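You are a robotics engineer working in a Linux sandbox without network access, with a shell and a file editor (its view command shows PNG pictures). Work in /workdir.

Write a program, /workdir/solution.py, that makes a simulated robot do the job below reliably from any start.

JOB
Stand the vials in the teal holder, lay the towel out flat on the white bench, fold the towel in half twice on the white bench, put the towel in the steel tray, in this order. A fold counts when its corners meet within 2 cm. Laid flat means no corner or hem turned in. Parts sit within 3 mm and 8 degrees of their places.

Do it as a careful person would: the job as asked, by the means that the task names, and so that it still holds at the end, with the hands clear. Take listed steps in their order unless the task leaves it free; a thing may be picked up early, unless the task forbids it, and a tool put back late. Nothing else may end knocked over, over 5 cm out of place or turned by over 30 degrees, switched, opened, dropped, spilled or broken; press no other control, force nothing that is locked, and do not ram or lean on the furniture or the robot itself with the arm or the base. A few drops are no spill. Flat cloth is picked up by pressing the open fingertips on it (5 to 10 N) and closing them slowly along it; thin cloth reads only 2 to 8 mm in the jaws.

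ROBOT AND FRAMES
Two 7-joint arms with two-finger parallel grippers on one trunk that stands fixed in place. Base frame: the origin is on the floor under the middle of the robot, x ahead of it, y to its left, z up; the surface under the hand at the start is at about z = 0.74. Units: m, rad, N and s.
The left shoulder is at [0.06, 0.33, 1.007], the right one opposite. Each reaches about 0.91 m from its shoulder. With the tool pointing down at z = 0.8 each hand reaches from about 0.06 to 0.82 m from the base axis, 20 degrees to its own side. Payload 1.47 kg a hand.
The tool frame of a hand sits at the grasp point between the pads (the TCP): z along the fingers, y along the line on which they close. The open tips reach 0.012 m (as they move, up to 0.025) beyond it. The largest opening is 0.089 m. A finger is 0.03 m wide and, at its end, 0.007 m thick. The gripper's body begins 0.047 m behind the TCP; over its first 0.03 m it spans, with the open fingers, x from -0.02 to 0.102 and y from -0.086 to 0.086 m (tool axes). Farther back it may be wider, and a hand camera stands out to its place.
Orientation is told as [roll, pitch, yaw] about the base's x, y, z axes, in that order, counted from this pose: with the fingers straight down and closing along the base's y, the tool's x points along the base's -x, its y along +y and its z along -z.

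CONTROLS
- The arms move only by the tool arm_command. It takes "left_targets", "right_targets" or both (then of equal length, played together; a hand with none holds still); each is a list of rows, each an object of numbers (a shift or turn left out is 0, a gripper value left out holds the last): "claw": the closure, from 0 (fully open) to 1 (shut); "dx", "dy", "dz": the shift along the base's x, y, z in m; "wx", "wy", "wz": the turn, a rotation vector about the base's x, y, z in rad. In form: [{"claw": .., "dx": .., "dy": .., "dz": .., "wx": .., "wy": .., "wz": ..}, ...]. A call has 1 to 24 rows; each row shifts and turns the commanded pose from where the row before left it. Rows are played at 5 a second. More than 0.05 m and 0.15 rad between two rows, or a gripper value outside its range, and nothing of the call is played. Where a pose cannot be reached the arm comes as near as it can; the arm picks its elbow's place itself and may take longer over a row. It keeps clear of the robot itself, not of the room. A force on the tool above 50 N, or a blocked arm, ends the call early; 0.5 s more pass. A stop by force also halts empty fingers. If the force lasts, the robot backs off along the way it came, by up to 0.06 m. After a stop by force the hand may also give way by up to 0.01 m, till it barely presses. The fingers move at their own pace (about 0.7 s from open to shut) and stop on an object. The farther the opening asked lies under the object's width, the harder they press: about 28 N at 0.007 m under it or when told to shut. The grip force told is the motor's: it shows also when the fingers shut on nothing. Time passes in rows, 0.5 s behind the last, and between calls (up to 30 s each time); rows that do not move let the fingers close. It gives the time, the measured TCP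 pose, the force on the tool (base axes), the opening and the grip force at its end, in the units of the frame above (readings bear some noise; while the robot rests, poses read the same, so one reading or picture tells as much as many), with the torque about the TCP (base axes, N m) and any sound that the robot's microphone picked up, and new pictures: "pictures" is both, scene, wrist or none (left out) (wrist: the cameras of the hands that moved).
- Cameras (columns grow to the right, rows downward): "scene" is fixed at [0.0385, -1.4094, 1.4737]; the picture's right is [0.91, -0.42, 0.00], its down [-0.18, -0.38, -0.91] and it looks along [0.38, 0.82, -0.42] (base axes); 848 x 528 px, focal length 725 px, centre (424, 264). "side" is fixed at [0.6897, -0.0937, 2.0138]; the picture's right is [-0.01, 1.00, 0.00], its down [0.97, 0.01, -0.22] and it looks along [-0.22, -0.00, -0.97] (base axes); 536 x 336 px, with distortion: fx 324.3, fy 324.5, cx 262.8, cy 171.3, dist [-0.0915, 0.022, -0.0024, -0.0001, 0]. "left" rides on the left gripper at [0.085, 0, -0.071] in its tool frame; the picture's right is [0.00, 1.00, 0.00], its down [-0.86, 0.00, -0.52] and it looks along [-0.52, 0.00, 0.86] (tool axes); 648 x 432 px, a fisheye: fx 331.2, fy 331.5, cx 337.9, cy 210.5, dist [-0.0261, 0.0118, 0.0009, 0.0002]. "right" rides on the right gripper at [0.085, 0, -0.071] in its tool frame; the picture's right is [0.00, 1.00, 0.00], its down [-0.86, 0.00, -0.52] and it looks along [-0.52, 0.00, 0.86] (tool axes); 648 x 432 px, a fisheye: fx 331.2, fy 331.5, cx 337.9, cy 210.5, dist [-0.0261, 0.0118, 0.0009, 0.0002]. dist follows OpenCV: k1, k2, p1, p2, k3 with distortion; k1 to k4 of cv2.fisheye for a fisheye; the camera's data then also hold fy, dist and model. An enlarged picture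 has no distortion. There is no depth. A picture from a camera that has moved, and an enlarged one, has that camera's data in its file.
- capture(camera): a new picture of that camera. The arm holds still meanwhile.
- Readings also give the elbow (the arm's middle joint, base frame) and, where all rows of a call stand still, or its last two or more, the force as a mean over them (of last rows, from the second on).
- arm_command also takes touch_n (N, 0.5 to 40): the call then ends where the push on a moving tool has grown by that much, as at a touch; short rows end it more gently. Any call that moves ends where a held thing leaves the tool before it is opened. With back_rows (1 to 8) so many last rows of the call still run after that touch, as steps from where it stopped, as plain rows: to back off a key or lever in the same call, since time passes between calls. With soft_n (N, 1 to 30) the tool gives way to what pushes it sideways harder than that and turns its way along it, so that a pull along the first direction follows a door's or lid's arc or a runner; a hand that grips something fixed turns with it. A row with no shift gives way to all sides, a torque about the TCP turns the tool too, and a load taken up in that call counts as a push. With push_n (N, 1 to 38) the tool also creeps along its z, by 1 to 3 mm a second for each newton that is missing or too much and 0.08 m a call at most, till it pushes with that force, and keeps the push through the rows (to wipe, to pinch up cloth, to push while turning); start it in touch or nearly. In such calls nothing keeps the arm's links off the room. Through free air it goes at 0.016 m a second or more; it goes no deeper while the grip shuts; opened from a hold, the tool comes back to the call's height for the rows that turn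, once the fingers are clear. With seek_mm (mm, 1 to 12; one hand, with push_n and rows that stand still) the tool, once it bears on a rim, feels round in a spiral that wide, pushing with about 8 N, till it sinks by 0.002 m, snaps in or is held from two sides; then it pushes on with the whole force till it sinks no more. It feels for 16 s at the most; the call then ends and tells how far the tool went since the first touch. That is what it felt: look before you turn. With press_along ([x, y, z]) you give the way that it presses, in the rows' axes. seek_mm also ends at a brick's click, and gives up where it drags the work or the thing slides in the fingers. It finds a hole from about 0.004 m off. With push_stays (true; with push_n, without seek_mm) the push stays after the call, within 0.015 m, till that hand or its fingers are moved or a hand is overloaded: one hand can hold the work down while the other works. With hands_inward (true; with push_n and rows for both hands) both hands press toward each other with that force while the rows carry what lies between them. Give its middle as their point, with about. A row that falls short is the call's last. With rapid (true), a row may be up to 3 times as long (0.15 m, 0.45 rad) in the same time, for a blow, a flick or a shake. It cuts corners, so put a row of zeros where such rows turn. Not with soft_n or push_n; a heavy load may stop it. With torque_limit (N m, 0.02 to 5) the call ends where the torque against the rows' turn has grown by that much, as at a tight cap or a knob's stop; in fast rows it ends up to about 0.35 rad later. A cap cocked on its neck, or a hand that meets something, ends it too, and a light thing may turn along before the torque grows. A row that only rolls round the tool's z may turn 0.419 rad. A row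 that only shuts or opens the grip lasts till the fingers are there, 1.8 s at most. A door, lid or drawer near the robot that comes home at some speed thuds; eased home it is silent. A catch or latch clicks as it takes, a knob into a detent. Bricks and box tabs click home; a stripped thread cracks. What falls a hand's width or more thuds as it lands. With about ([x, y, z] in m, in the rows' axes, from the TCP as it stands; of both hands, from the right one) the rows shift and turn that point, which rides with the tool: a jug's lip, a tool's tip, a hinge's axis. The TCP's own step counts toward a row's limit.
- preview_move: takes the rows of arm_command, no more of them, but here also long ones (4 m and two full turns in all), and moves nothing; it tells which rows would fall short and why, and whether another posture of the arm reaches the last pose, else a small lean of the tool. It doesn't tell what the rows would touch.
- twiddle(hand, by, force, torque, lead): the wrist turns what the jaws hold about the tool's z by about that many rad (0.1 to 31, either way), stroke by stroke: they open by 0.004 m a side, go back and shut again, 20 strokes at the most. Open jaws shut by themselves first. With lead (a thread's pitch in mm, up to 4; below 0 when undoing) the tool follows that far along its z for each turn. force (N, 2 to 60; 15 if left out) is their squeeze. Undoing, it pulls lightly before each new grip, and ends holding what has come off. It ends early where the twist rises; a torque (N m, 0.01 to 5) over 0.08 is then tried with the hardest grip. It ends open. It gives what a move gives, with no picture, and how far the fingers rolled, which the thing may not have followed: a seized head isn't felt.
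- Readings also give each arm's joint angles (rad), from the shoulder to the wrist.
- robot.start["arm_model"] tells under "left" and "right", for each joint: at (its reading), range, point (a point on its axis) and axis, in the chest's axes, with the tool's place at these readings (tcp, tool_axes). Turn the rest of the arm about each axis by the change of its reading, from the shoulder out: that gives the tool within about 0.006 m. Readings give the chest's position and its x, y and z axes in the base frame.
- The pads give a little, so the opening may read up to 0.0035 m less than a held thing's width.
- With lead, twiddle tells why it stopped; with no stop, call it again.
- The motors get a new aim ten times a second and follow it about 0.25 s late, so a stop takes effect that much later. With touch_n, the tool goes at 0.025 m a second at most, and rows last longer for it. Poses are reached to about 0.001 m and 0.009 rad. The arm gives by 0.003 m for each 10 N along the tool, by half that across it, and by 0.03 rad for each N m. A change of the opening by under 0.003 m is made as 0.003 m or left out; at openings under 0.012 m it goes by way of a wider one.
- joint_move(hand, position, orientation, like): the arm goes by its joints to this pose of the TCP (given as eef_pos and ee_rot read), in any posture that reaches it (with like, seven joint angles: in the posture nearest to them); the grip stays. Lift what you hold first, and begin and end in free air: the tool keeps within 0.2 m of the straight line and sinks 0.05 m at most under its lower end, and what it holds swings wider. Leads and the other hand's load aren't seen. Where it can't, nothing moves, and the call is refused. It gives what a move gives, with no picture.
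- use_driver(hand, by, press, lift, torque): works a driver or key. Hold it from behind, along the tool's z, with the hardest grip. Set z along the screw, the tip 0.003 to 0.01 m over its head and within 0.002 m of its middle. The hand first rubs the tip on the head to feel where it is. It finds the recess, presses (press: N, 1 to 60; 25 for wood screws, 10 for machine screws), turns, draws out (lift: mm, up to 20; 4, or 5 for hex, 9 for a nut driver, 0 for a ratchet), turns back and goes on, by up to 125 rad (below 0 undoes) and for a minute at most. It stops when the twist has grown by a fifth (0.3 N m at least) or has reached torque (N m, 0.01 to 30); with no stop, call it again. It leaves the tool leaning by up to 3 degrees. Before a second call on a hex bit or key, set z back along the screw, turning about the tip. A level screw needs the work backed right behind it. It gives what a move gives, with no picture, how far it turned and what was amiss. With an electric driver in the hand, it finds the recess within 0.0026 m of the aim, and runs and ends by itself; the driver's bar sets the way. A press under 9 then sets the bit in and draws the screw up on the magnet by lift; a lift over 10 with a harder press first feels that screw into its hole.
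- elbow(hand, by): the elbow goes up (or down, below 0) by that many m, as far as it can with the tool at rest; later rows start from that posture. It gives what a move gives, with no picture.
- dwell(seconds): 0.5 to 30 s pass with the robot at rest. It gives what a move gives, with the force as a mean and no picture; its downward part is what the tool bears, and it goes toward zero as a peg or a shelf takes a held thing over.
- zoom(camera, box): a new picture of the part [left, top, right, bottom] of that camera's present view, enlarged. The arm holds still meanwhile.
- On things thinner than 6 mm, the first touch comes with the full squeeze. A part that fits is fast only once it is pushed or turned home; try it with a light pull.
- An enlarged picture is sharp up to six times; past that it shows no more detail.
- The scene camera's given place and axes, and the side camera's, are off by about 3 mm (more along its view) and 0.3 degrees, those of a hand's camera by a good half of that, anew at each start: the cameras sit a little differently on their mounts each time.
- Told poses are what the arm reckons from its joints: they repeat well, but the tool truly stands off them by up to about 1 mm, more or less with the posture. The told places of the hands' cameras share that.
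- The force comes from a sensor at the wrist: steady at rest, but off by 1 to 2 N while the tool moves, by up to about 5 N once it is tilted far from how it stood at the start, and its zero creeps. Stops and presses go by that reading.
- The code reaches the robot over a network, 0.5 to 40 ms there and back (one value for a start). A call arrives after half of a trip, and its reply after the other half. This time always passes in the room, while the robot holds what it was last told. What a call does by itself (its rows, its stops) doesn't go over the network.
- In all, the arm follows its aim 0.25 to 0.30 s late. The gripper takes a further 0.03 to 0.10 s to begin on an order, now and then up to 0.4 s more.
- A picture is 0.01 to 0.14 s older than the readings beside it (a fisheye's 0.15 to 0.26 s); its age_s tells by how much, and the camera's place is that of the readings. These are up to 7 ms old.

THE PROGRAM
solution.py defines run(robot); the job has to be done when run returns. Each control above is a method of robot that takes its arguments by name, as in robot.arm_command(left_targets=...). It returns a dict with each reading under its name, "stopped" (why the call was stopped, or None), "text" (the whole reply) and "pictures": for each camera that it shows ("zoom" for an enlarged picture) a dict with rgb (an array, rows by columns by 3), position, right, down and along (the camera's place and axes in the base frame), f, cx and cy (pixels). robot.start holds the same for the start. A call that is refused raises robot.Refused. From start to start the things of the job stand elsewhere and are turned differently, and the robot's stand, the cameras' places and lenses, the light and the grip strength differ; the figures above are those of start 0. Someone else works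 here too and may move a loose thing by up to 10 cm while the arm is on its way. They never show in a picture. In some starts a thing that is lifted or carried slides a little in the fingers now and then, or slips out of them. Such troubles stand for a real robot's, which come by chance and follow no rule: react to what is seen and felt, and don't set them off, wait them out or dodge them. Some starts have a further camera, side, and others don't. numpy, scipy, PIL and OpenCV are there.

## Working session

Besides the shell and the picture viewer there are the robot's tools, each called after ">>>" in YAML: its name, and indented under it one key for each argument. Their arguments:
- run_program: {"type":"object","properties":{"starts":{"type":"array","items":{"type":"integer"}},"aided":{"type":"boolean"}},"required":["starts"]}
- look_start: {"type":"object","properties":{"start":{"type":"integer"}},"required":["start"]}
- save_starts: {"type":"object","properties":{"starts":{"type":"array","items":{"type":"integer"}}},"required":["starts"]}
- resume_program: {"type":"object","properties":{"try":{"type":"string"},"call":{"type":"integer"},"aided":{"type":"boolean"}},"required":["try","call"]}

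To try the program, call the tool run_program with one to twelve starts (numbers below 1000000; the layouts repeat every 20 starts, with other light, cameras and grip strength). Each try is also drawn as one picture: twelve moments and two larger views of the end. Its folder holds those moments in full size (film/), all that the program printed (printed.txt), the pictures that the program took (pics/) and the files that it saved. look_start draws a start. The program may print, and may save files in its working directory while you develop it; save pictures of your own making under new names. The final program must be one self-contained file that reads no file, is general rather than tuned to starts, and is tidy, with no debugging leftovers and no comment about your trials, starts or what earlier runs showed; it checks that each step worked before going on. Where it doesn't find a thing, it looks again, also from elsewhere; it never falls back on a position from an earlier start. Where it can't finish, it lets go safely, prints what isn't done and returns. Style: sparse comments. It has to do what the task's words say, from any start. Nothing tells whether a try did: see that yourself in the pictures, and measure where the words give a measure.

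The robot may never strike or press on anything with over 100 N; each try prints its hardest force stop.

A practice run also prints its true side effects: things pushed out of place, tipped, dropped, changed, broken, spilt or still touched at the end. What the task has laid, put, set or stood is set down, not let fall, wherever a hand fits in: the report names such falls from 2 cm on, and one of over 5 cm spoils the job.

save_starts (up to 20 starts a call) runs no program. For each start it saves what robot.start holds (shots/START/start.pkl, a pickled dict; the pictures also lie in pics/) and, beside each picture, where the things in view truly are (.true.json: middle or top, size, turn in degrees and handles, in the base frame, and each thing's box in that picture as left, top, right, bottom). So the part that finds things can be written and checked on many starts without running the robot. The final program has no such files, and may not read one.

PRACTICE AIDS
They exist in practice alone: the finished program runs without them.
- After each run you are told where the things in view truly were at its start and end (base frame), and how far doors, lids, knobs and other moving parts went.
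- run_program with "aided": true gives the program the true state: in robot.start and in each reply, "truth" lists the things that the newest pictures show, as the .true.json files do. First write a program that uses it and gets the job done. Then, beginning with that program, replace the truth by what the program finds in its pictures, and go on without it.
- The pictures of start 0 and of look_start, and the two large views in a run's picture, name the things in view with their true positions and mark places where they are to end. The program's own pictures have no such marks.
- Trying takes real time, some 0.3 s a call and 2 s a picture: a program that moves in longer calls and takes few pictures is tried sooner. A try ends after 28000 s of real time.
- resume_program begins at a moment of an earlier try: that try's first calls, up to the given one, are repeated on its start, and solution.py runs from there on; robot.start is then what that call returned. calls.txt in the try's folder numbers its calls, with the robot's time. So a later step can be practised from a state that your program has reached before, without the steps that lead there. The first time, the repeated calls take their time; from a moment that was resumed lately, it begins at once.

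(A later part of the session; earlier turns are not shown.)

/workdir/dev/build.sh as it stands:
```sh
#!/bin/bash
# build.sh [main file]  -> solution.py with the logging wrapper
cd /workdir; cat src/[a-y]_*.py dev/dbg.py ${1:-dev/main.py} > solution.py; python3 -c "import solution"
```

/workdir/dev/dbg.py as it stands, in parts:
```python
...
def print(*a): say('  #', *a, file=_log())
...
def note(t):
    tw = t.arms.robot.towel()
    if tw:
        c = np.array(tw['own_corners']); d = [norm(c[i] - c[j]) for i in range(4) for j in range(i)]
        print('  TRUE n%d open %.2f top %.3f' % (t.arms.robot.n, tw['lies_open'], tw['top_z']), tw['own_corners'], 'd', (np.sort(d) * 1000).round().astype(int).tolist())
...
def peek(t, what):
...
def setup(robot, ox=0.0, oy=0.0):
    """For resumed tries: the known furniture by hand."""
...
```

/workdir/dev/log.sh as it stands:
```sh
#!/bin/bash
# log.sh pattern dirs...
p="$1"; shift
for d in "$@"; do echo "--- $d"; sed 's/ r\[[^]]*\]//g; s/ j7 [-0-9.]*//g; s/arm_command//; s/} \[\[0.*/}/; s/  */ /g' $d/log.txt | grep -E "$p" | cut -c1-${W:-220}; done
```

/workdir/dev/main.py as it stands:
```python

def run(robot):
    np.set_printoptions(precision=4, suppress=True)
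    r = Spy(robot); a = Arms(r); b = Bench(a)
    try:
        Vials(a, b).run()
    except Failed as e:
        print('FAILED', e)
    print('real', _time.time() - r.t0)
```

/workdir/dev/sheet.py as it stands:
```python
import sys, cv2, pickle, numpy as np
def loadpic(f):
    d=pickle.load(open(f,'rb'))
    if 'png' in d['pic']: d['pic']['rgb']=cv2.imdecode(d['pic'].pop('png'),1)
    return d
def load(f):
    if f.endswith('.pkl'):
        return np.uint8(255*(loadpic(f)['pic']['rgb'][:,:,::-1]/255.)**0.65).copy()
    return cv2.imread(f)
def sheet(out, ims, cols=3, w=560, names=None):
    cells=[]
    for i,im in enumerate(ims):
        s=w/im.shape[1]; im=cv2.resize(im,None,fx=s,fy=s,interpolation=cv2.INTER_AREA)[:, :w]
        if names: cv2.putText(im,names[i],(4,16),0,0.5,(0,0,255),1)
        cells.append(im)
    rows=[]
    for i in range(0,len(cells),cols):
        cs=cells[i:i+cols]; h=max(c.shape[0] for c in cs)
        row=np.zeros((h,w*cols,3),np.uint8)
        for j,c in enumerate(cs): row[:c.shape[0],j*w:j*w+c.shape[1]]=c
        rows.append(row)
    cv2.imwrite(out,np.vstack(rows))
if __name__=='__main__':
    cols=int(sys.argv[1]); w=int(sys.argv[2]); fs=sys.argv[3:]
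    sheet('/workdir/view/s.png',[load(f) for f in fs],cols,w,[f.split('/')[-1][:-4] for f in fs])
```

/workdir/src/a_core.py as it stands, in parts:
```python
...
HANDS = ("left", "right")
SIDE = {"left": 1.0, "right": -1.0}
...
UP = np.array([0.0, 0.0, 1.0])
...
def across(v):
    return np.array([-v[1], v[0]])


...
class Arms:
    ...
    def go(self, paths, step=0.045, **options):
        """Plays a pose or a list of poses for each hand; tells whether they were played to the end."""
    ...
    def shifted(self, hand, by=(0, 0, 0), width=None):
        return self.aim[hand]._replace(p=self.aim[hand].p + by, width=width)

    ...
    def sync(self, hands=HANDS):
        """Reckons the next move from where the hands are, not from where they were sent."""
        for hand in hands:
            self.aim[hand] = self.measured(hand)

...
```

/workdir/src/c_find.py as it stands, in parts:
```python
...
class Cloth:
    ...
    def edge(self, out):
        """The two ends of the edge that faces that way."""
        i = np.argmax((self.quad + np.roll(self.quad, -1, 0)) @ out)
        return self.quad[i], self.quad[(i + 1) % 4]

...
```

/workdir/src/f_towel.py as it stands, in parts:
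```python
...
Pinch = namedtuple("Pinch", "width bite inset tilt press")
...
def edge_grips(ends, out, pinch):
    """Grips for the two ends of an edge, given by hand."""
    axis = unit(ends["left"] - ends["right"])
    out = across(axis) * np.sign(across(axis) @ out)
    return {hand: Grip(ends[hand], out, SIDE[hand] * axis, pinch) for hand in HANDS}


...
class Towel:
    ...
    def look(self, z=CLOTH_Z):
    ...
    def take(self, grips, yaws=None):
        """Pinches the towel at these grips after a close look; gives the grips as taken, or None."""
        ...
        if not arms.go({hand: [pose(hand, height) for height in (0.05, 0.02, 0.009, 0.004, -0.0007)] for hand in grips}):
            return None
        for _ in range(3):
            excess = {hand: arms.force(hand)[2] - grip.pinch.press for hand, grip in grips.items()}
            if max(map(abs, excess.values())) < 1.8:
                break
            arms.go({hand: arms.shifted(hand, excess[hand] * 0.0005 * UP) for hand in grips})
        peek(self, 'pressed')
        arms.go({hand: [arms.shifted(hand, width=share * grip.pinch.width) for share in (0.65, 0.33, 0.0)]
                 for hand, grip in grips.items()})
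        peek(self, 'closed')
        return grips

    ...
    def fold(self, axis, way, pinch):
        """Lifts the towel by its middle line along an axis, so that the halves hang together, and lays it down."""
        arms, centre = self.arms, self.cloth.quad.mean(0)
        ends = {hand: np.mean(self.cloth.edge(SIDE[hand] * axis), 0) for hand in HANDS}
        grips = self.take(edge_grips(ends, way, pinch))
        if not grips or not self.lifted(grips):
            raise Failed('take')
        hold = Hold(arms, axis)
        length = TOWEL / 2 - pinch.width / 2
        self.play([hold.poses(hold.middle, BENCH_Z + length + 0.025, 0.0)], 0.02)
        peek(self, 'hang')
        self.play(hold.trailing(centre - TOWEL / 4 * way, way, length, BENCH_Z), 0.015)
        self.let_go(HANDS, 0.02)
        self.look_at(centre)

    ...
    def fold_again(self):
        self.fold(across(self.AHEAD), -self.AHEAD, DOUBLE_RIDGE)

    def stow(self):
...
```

```bash
cd /workdir; dev/log.sh 'TRUE|peek|n[0-9]+ \[' runs/020_start0; python3 dev/sheet.py 5 384 runs/020_start0/p*zoom.pkl
```

```text
--- runs/020_start0
1 1s t=139.3 L n2 [0.4995,0.1493,1.1399] F[0.1,0.1,0.3] w0.0131 R n2 [0.4995,-0.1504,1.1401] F[0.1,0.4,0.0] w0.0136 
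 # TRUE n3 open 0.51 top 0.751 [[0.684, -0.081, 0.742], [0.327, -0.085, 0.742], [0.326, -0.082, 0.741], [0.684, -0.078, 0.741]] d [3, 3, 357, 357, 358, 358]
4 3s t=141.8 L n9 [0.5019,0.0718,0.8447] F[-0.1,-0.2,0.3] w0.0637 R n9 [0.5053,-0.0617,0.8449] F[-0.1,0.2,-0.1] w0.0637 
7 4s t=143.5 L n5 [0.5061,0.0725,0.762] F[-0.8,-0.1,4.3] w0.0640 R n5 [0.5067,-0.0609,0.7626] F[-1.2,-0.6,6.5] w0.0640 
8 4s t=144.3 L n1 [0.5061,0.0724,0.7617] F[-1.5,1.1,7.9] w0.0643 R n1 [0.5068,-0.0608,0.7625] F[-1.5,-1.1,8.3] w0.0643 
9 35s t=151.2 L n3 [0.5084,0.0702,0.7667] F[-1.5,-0.6,15.8] w0.0080 R n3 [0.5088,-0.0588,0.7673] F[-0.8,0.8,13.9] w0.0045 
 # peek closed 12 [0.008, 0.0045]
 # TRUE n12 open 0.43 top 0.771 [[0.656, -0.084, 0.742], [0.362, -0.087, 0.742], [0.361, -0.084, 0.741], [0.656, -0.082, 0.741]] d [2, 3, 294, 294, 295, 295]
13 7s t=152.6 L n3 [0.5053,0.0726,0.7825] F[-0.1,-1.7,0.2] w0.0080 R n3 [0.5053,-0.0607,0.7826] F[-0.3,1.7,0.0] w0.0045 
 # peek lifted 15 [0.008, 0.0045]
 # TRUE n15 open 0.43 top 0.786 [[0.652, -0.084, 0.742], [0.362, -0.086, 0.742], [0.36, -0.083, 0.741], [0.653, -0.082, 0.741]] d [2, 4, 290, 291, 292, 293]
16 14s t=155.0 L n8 [0.5014,0.0739,0.932] F[-0.1,-5.2,-0.1] w0.0080 R n8 [0.5016,-0.0614,0.9315] F[-0.2,5.2,-0.5] w0.0045 
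 # peek hang 19 [0.008, 0.0045]
 # TRUE n19 open 0.06 top 0.935 [[0.522, -0.082, 0.76], [0.497, -0.081, 0.76], [0.506, -0.064, 0.742], [0.506, -0.069, 0.749]] d [9, 19, 23, 25, 26, 30]
20 34s t=160.6 L n24 [0.4588,0.0736,0.7877] F[-0.3,-4.1,0.3] w0.0080 R n24 [0.4587,-0.0617,0.7875] F[0.2,4.5,0.0] w0.0045 
21 7s t=161.6 L n2 [0.4447,0.0738,0.772] F[0.4,-3.9,0.9] w0.0080 R n2 [0.4447,-0.0613,0.7723] F[0.5,4.0,2.2] w0.0045 
 # peek release 23 [0.008, 0.0045]
 # TRUE n23 open 0.24 top 0.775 [[0.591, -0.082, 0.765], [0.583, -0.08, 0.746], [0.582, -0.064, 0.741], [0.594, -0.069, 0.751]] d [16, 16, 17, 19, 21, 31]
24 14s t=164.8 L n6 [0.4442,0.0757,0.8802] F[0.1,-0.3,0.1] w0.0200 R n6 [0.4433,-0.0627,0.8798] F[-0.3,0.5,-0.2] w0.0203 
25 2s t=166.9 L n8 [0.5012,0.1582,1.1358] F[0.1,-0.2,0.2] w0.0141 R n8 [0.5006,-0.146,1.1349] F[0.2,0.5,0.1] w0.0136 
 # TRUE n27 open 0.26 top 0.768 [[0.59, -0.081, 0.766], [0.583, -0.08, 0.746], [0.582, -0.064, 0.741], [0.594, -0.069, 0.751]] d [16, 16, 17, 20, 21, 31]
```

View /workdir/view/s.png

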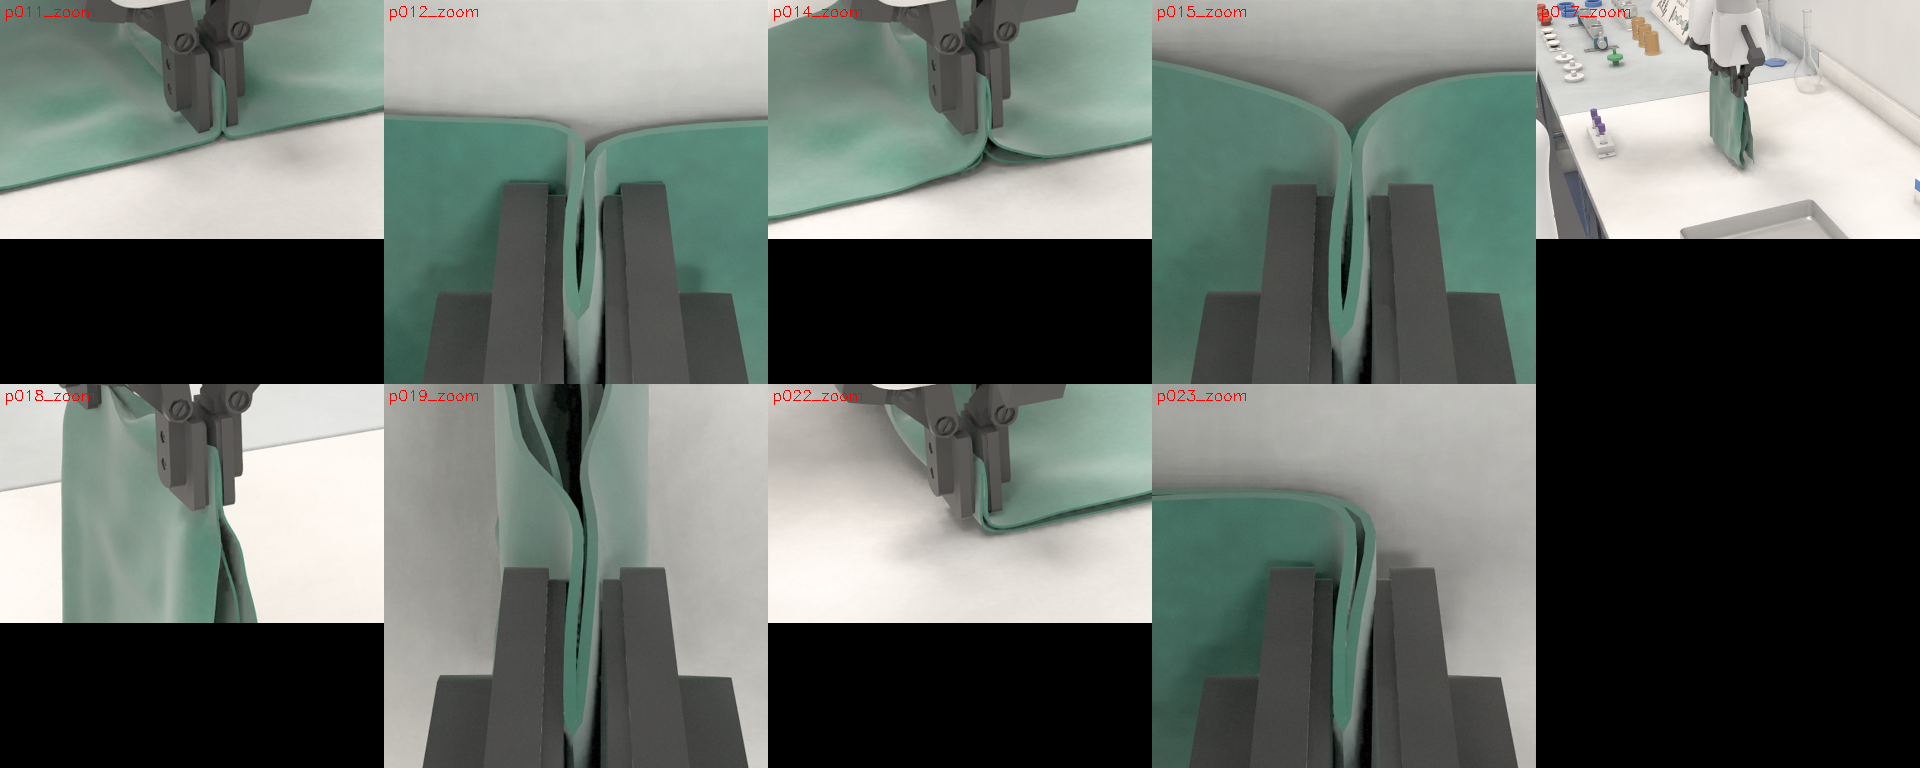

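```bash
cd /workdir && cat > dev/x2.py <<'E'

def run(robot):
    global PEEK
    PEEK = ('hang', 'lifted', 'release', 'closed', 'end', 'x')
    r, a, b, t = setup(robot)
    t.look()
    pinch = Pinch(0.046, None, 0.016, 0.0, 10.0)
    axis, way = across(t.AHEAD), -t.AHEAD
    ends = {hand: np.mean(t.cloth.edge(SIDE[hand] * axis), 0) for hand in HANDS}
    t.take(edge_grips(ends, way, pinch))
    a.sync()
    for dz in (0.025, 0.05, 0.05, 0.05, 0.06):
        a.go({hand: a.shifted(hand, dz * UP) for hand in HANDS}, step=0.02)
        if dz == 0.05: a.look('right'); note(t)
        else: peek(t, 'x')
E
python3 - <<'E'
s=open('/workdir/src/f_towel.py').read()
s=s.replace('''        arms.go({hand: [arms.shifted(hand, width=share * grip.pinch.width) for share in (0.65, 0.33, 0.0)]
                 for hand, grip in grips.items()})
''','''        for share in (0.65, 0.33, 0.0):
            arms.go({hand: arms.shifted(hand, width=share * grip.pinch.width) for hand, grip in grips.items()})
            if share: peek(self, 'x')
''')
open('/workdir/src/f_towel.py','w').write(s)
E
dev/build.sh dev/x2.py
```

```text
(no output)
```

>>> resume_program:
  try: "019_start0"
  call: 82
  aided: true

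```text
start 0: the program ran to its end; ended at 160 s after 30 calls; force stops 0; side effects: ac towel is still touched; picture: runs/021_start0/film.png
truly, at the start (base frame, m): spore vial middle [0.261, 0.24, 0.774], turned -90.0 degrees; spore vial middle [0.261, 0.195, 0.774], turned -90.0 degrees; spore vial middle [0.261, 0.15, 0.774], turned -90.0 degrees; towel middle [0.473, 0.19, 0.761], its own corners [[0.473, 0.168, 0.741], [0.423, 0.067, 0.75], [0.546, 0.221, 0.741], [0.496, 0.336, 0.741]], 24% lying open; white bench top [0.543, -0.105, 0.74], turned -90.0 degrees; tray top [0.427, -0.415, 0.744], turned -90.0 degrees; steel tray middle [0.409, -0.415, 0.76], turned -90.0 degrees
truly, at the end (base frame, m): spore vial middle [0.261, 0.24, 0.774], turned -90.0 degrees; spore vial middle [0.261, 0.195, 0.774], turned -90.0 degrees; spore vial middle [0.261, 0.15, 0.774], turned -90.0 degrees; towel middle [0.504, 0.003, 0.892], its own corners [[0.517, -0.082, 0.808], [0.502, -0.083, 0.809], [0.507, -0.081, 0.805], [0.509, -0.081, 0.806]], 5% lying open; white bench top [0.543, -0.105, 0.74], turned -90.0 degrees; tray top [0.427, -0.415, 0.744], turned -90.0 degrees; measuring flask middle [0.809, 0.295, 0.845], turned -80.0 degrees; steel tray middle [0.409, -0.415, 0.76], turned -90.0 degrees
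```

```bash
cd /workdir; dev/log.sh 'TRUE|n[0-9]+ \[' runs/021_start0; python3 dev/sheet.py 6 320 runs/021_start0/p*zoom.pkl
```

```text
--- runs/021_start0
1 1s t=139.3 L n2 [0.5002,0.1495,1.1399] F[0.1,0.1,0.2] w0.0131 R n2 [0.4996,-0.1506,1.1401] F[-0.3,0.1,-0.4] w0.0136 
 # TRUE n3 open 0.51 top 0.751 [[0.684, -0.081, 0.742], [0.327, -0.085, 0.742], [0.326, -0.082, 0.741], [0.684, -0.078, 0.741]] d [3, 3, 357, 357, 358, 358]
4 3s t=141.9 L n9 [0.5032,0.0782,0.8477] F[0.1,-0.2,0.0] w0.0464 R n9 [0.5041,-0.0671,0.8474] F[-0.2,0.3,0.2] w0.0456 
7 4s t=143.7 L n5 [0.5045,0.0781,0.765] F[-1.1,0.0,4.8] w0.0464 R n5 [0.5065,-0.0681,0.7661] F[-0.6,-0.4,6.0] w0.0461 
8 5s t=144.4 L n1 [0.5048,0.078,0.7648] F[-1.6,1.0,9.3] w0.0467 R n1 [0.5066,-0.068,0.7659] F[-1.5,-1.0,9.1] w0.0461 
9 7s t=145.5 L n1 [0.5059,0.0767,0.7666] F[-1.5,0.3,12.9] w0.0280 R n1 [0.5075,-0.0666,0.7676] F[-1.8,0.3,11.6] w0.0269 
 # TRUE n12 open 0.48 top 0.757 [[0.676, -0.082, 0.742], [0.339, -0.085, 0.742], [0.337, -0.082, 0.741], [0.676, -0.08, 0.741]] d [2, 4, 337, 337, 339, 339]
13 8s t=147.0 L n1 [0.5061,0.0767,0.7667] F[-0.9,0.2,12.0] w0.0147 R n1 [0.508,-0.0663,0.7677] F[-1.0,-0.2,11.4] w0.0152 
 # TRUE n15 open 0.47 top 0.761 [[0.671, -0.081, 0.742], [0.346, -0.085, 0.742], [0.344, -0.082, 0.741], [0.671, -0.079, 0.741]] d [2, 4, 325, 325, 327, 327]
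16 46s t=152.8 L n1 [0.506,0.0767,0.7665] F[-1.3,-0.2,12.0] w0.0072 R n1 [0.5076,-0.0665,0.7674] F[-1.0,0.2,10.2] w0.0051 
 # TRUE n18 open 0.47 top 0.761 [[0.671, -0.081, 0.742], [0.346, -0.084, 0.742], [0.344, -0.081, 0.741], [0.671, -0.079, 0.741]] d [2, 4, 325, 325, 327, 327]
19 16s t=154.4 L n2 [0.5039,0.079,0.7847] F[0.0,-0.7,0.4] w0.0040 R n2 [0.5053,-0.0679,0.7863] F[-0.1,1.0,0.1] w0.0051 
 # TRUE n21 open 0.46 top 0.776 [[0.666, -0.082, 0.742], [0.347, -0.086, 0.742], [0.345, -0.082, 0.741], [0.666, -0.08, 0.741]] d [2, 5, 319, 319, 321, 321]
22 14s t=155.8 L n3 [0.5044,0.0788,0.8355] F[0.1,-0.9,0.3] w0.0040 R n3 [0.5051,-0.0682,0.8359] F[-0.1,0.7,-0.2] w0.0051 
 # TRUE n23 open 0.38 top 0.825 [[0.638, -0.083, 0.742], [0.377, -0.086, 0.742], [0.374, -0.082, 0.741], [0.638, -0.081, 0.741]] d [2, 5, 261, 261, 264, 264]
24 13s t=157.0 L n3 [0.5035,0.0786,0.885] F[-0.1,-0.9,0.1] w0.0040 R n3 [0.5053,-0.0681,0.8871] F[-1.1,1.3,-0.2] w0.0051 
 # TRUE n25 open 0.23 top 0.876 [[0.583, -0.086, 0.742], [0.431, -0.088, 0.742], [0.43, -0.084, 0.741], [0.583, -0.083, 0.741]] d [3, 4, 152, 152, 153, 153]
26 12s t=158.2 L n3 [0.5039,0.0785,0.9357] F[0.0,-1.2,0.5] w0.0040 R n3 [0.5051,-0.0681,0.936] F[-0.1,1.0,0.1] w0.0051 
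 # TRUE n27 open 0.05 top 0.925 [[0.52, -0.082, 0.747], [0.496, -0.083, 0.749], [0.509, -0.081, 0.745], [0.51, -0.081, 0.746]] d [1, 10, 11, 14, 14, 24]
28 14s t=159.5 L n3 [0.5034,0.0791,0.9962] F[0.0,-0.6,0.1] w0.0040 R n3 [0.5055,-0.0676,0.9968] F[-0.1,1.0,-0.1] w0.0051 
 # TRUE n30 open 0.05 top 0.986 [[0.517, -0.082, 0.808], [0.502, -0.083, 0.809], [0.507, -0.081, 0.805], [0.509, -0.081, 0.806]] d [2, 7, 8, 8, 10, 15]
```

View /workdir/view/s.png

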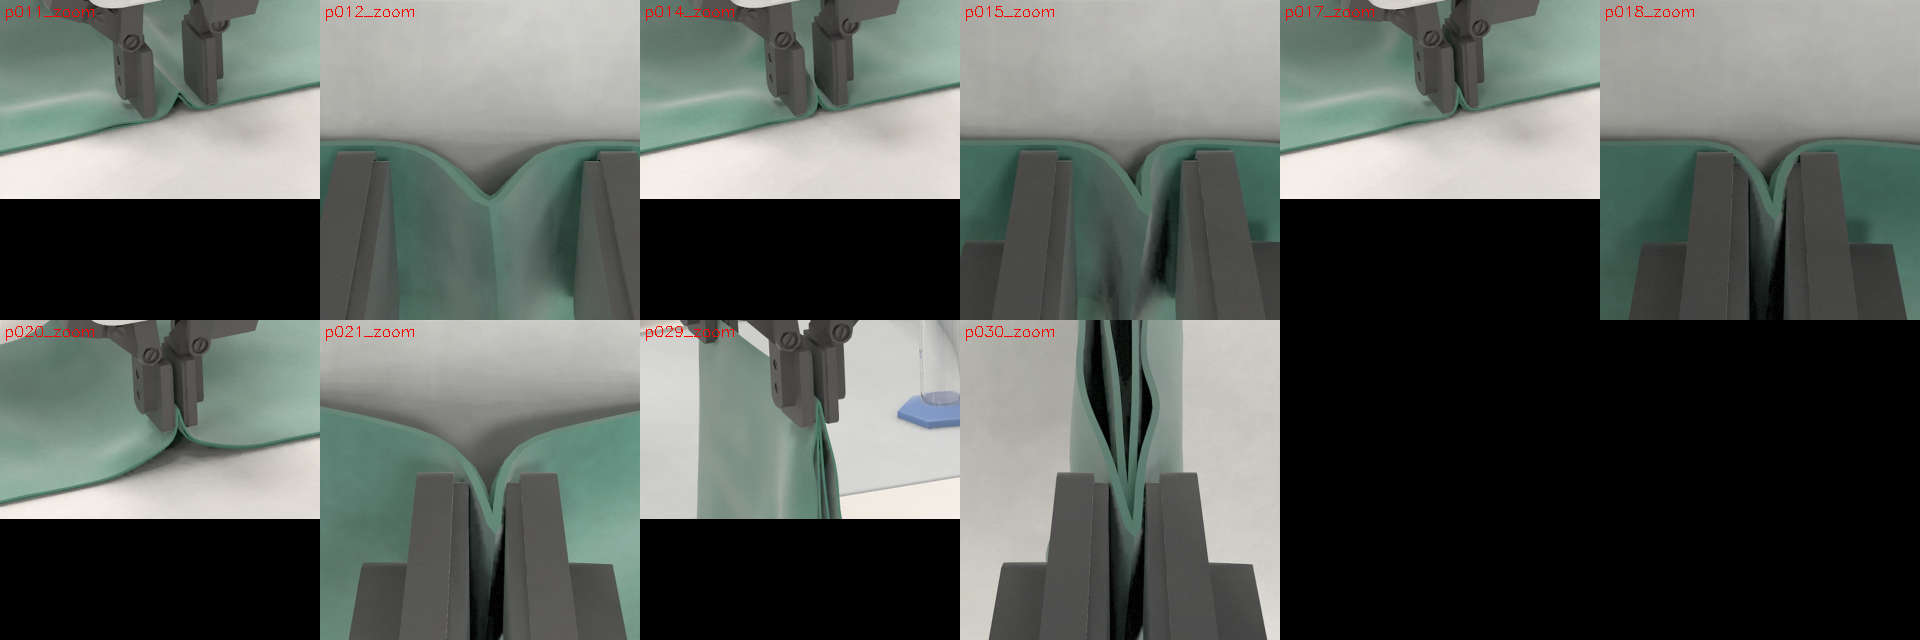

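```bash
cd /workdir && cat > dev/x2.py <<'E'

def run(robot):
    global PEEK
    PEEK = ('release', 'end')
    r, a, b, t = setup(robot)
    t.look()
    try:
        t.fold_again()
        PEEK = ('hang', 'lifted', 'release', 'closed', 'end', 'x')
        t.stow()
    except Failed as e: print('FAILED', e)
E
sed -i 's/^DOUBLE_RIDGE = .*/DOUBLE_RIDGE = Pinch(0.046, None, 0.016, 0.0, 10.0)/; s/^PACK = .*/PACK = Pinch(0.034, 0.021, 0.016, 0.14, 7.0)/; s|length = TOWEL / 2 - pinch.width / 2|length = TOWEL / 2 - 0.015|' src/f_towel.py
dev/build.sh dev/x2.py
```

```text
(no output)
```

>>> resume_program:
  try: "019_start0"
  call: 82
  aided: true

```text
start 0: the program ran to its end; ended at 198 s after 52 calls; force stops 0; side effects: none; picture: runs/022_start0/film.png
truly, at the start (base frame, m): spore vial middle [0.261, 0.24, 0.774], turned -90.0 degrees; spore vial middle [0.261, 0.195, 0.774], turned -90.0 degrees; spore vial middle [0.261, 0.15, 0.774], turned -90.0 degrees; towel middle [0.473, 0.19, 0.761], its own corners [[0.473, 0.168, 0.741], [0.423, 0.067, 0.75], [0.546, 0.221, 0.741], [0.496, 0.336, 0.741]], 24% lying open; white bench top [0.543, -0.105, 0.74], turned -90.0 degrees; tray top [0.427, -0.415, 0.744], turned -90.0 degrees; steel tray middle [0.409, -0.415, 0.76], turned -90.0 degrees
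truly, at the end (base frame, m): spore vial middle [0.261, 0.24, 0.774], turned -90.0 degrees; spore vial middle [0.261, 0.195, 0.774], turned -90.0 degrees; spore vial middle [0.261, 0.15, 0.774], turned -90.0 degrees; towel middle [0.439, -0.416, 0.748], its own corners [[0.531, -0.502, 0.753], [0.523, -0.497, 0.745], [0.524, -0.496, 0.746], [0.532, -0.495, 0.745]], 27% lying open; white bench top [0.543, -0.105, 0.74], turned -90.0 degrees; tray top [0.427, -0.415, 0.744], turned -90.0 degrees; steel tray middle [0.409, -0.415, 0.76], turned -90.0 degrees
```

```bash
cd /workdir; dev/log.sh 'TRUE|peek|FAIL|cloth' runs/022_start0; python3 dev/sheet.py 6 320 runs/022_start0/p*zoom.pkl
```

```text
--- runs/022_start0
 # cloth share 0.497 whole 1 ragged 0.002 sides [0.362 0.177 0.357 0.178] missing [0.004 0.003 0.002 0.002] quad [[0.683, 0.098], [0.321, 0.091], [0.327, -0.085], [0.683, -0.081]]
 # TRUE n3 open 0.51 top 0.751 [[0.684, -0.081, 0.742], [0.327, -0.085, 0.742], [0.326, -0.082, 0.741], [0.684, -0.078, 0.741]] d [3, 3, 357, 357, 358, 358]
 # peek release 18 [0.0045, 0.0067]
 # TRUE n18 open 0.25 top 0.761 [[0.593, -0.081, 0.747], [0.578, -0.08, 0.741], [0.591, -0.074, 0.741], [0.595, -0.077, 0.742]] d [5, 7, 9, 14, 16, 17]
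 # cloth share 0.256 whole 1 ragged 0.002 sides [0.184 0.18 0.182 0.18 ] missing [0.008 0.006 0.003 0.002] quad [[0.592, 0.101], [0.408, 0.096], [0.415, -0.084], [0.596, -0.08]]
 # TRUE n22 open 0.26 top 0.757 [[0.594, -0.081, 0.747], [0.58, -0.08, 0.741], [0.592, -0.074, 0.741], [0.596, -0.077, 0.742]] d [5, 7, 9, 13, 15, 16]
 # peek x 30 [0.0221, 0.0221]
 # TRUE n30 open 0.26 top 0.759 [[0.59, -0.08, 0.747], [0.576, -0.079, 0.741], [0.588, -0.073, 0.741], [0.592, -0.076, 0.742]] d [5, 7, 9, 13, 15, 16]
 # peek x 33 [0.0125, 0.0125]
 # TRUE n33 open 0.25 top 0.760 [[0.585, -0.08, 0.746], [0.572, -0.078, 0.741], [0.584, -0.072, 0.741], [0.588, -0.075, 0.742]] d [5, 7, 9, 13, 14, 16]
 # peek closed 36 [0.0061, 0.0067]
 # TRUE n36 open 0.25 top 0.759 [[0.586, -0.08, 0.747], [0.573, -0.078, 0.741], [0.584, -0.072, 0.741], [0.589, -0.075, 0.742]] d [6, 8, 10, 13, 14, 16]
 # peek lifted 39 [0.0045, 0.0051]
 # TRUE n39 open 0.25 top 0.778 [[0.58, -0.083, 0.747], [0.569, -0.08, 0.741], [0.581, -0.074, 0.741], [0.583, -0.078, 0.742]] d [5, 8, 11, 13, 13, 14]
 # peek hang 44 [0.0045, 0.0051]
 # TRUE n44 open 0.05 top 0.990 [[0.438, -0.495, 0.809], [0.423, -0.493, 0.805], [0.426, -0.491, 0.802], [0.428, -0.491, 0.803]] d [2, 5, 6, 12, 14, 16]
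 # peek release 48 [0.0045, 0.0051]
 # TRUE n48 open 0.25 top 0.768 [[0.522, -0.507, 0.752], [0.514, -0.503, 0.745], [0.516, -0.502, 0.746], [0.523, -0.501, 0.745]] d [2, 7, 9, 9, 10, 11]
 # cloth share 0.255 whole 1 ragged 0.002 sides [0.179 0.18 0.182 0.181] missing [0.001 0.001 0.001 0.002] quad [[0.344, -0.329], [0.352, -0.508], [0.532, -0.501], [0.525, -0.319]]
 # TRUE n52 open 0.27 top 0.759 [[0.531, -0.502, 0.753], [0.523, -0.497, 0.745], [0.524, -0.496, 0.746], [0.532, -0.495, 0.745]] d [2, 8, 9, 11, 12, 12]
```

View /workdir/view/s.png

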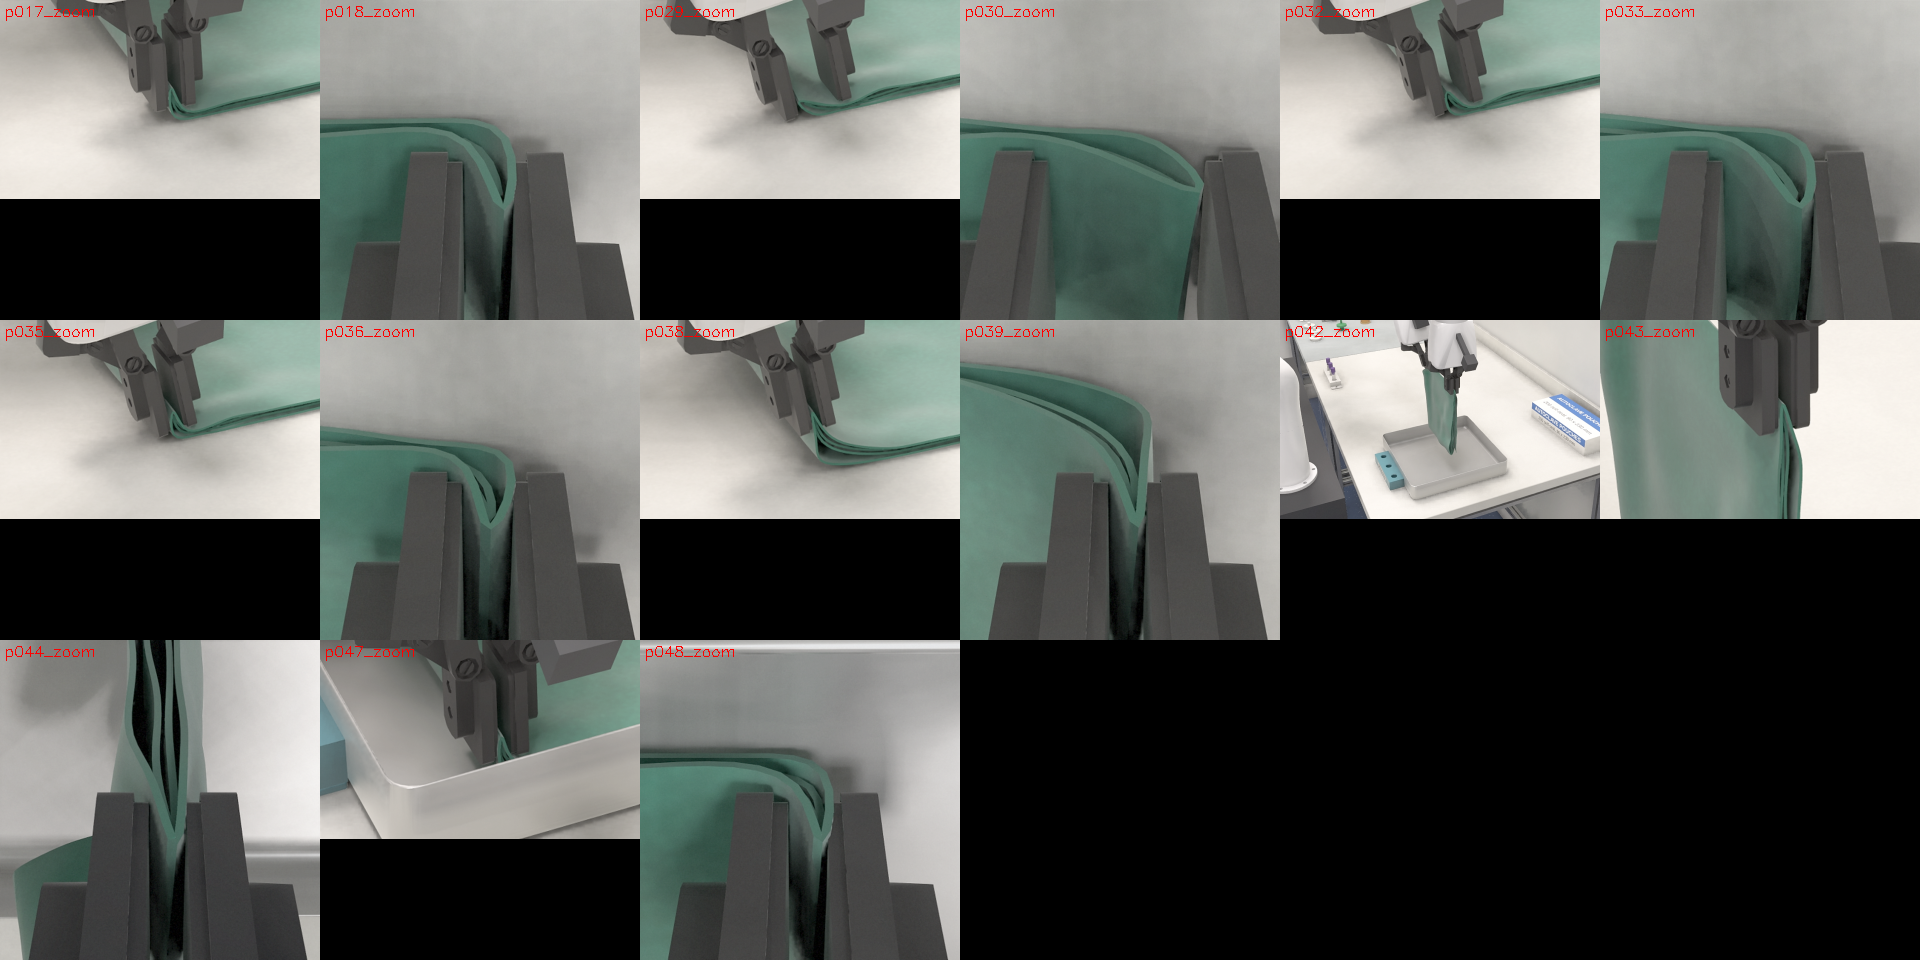

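```bash
cd /workdir
dev/build.sh dev/main.py
```

```text
(no output)
```

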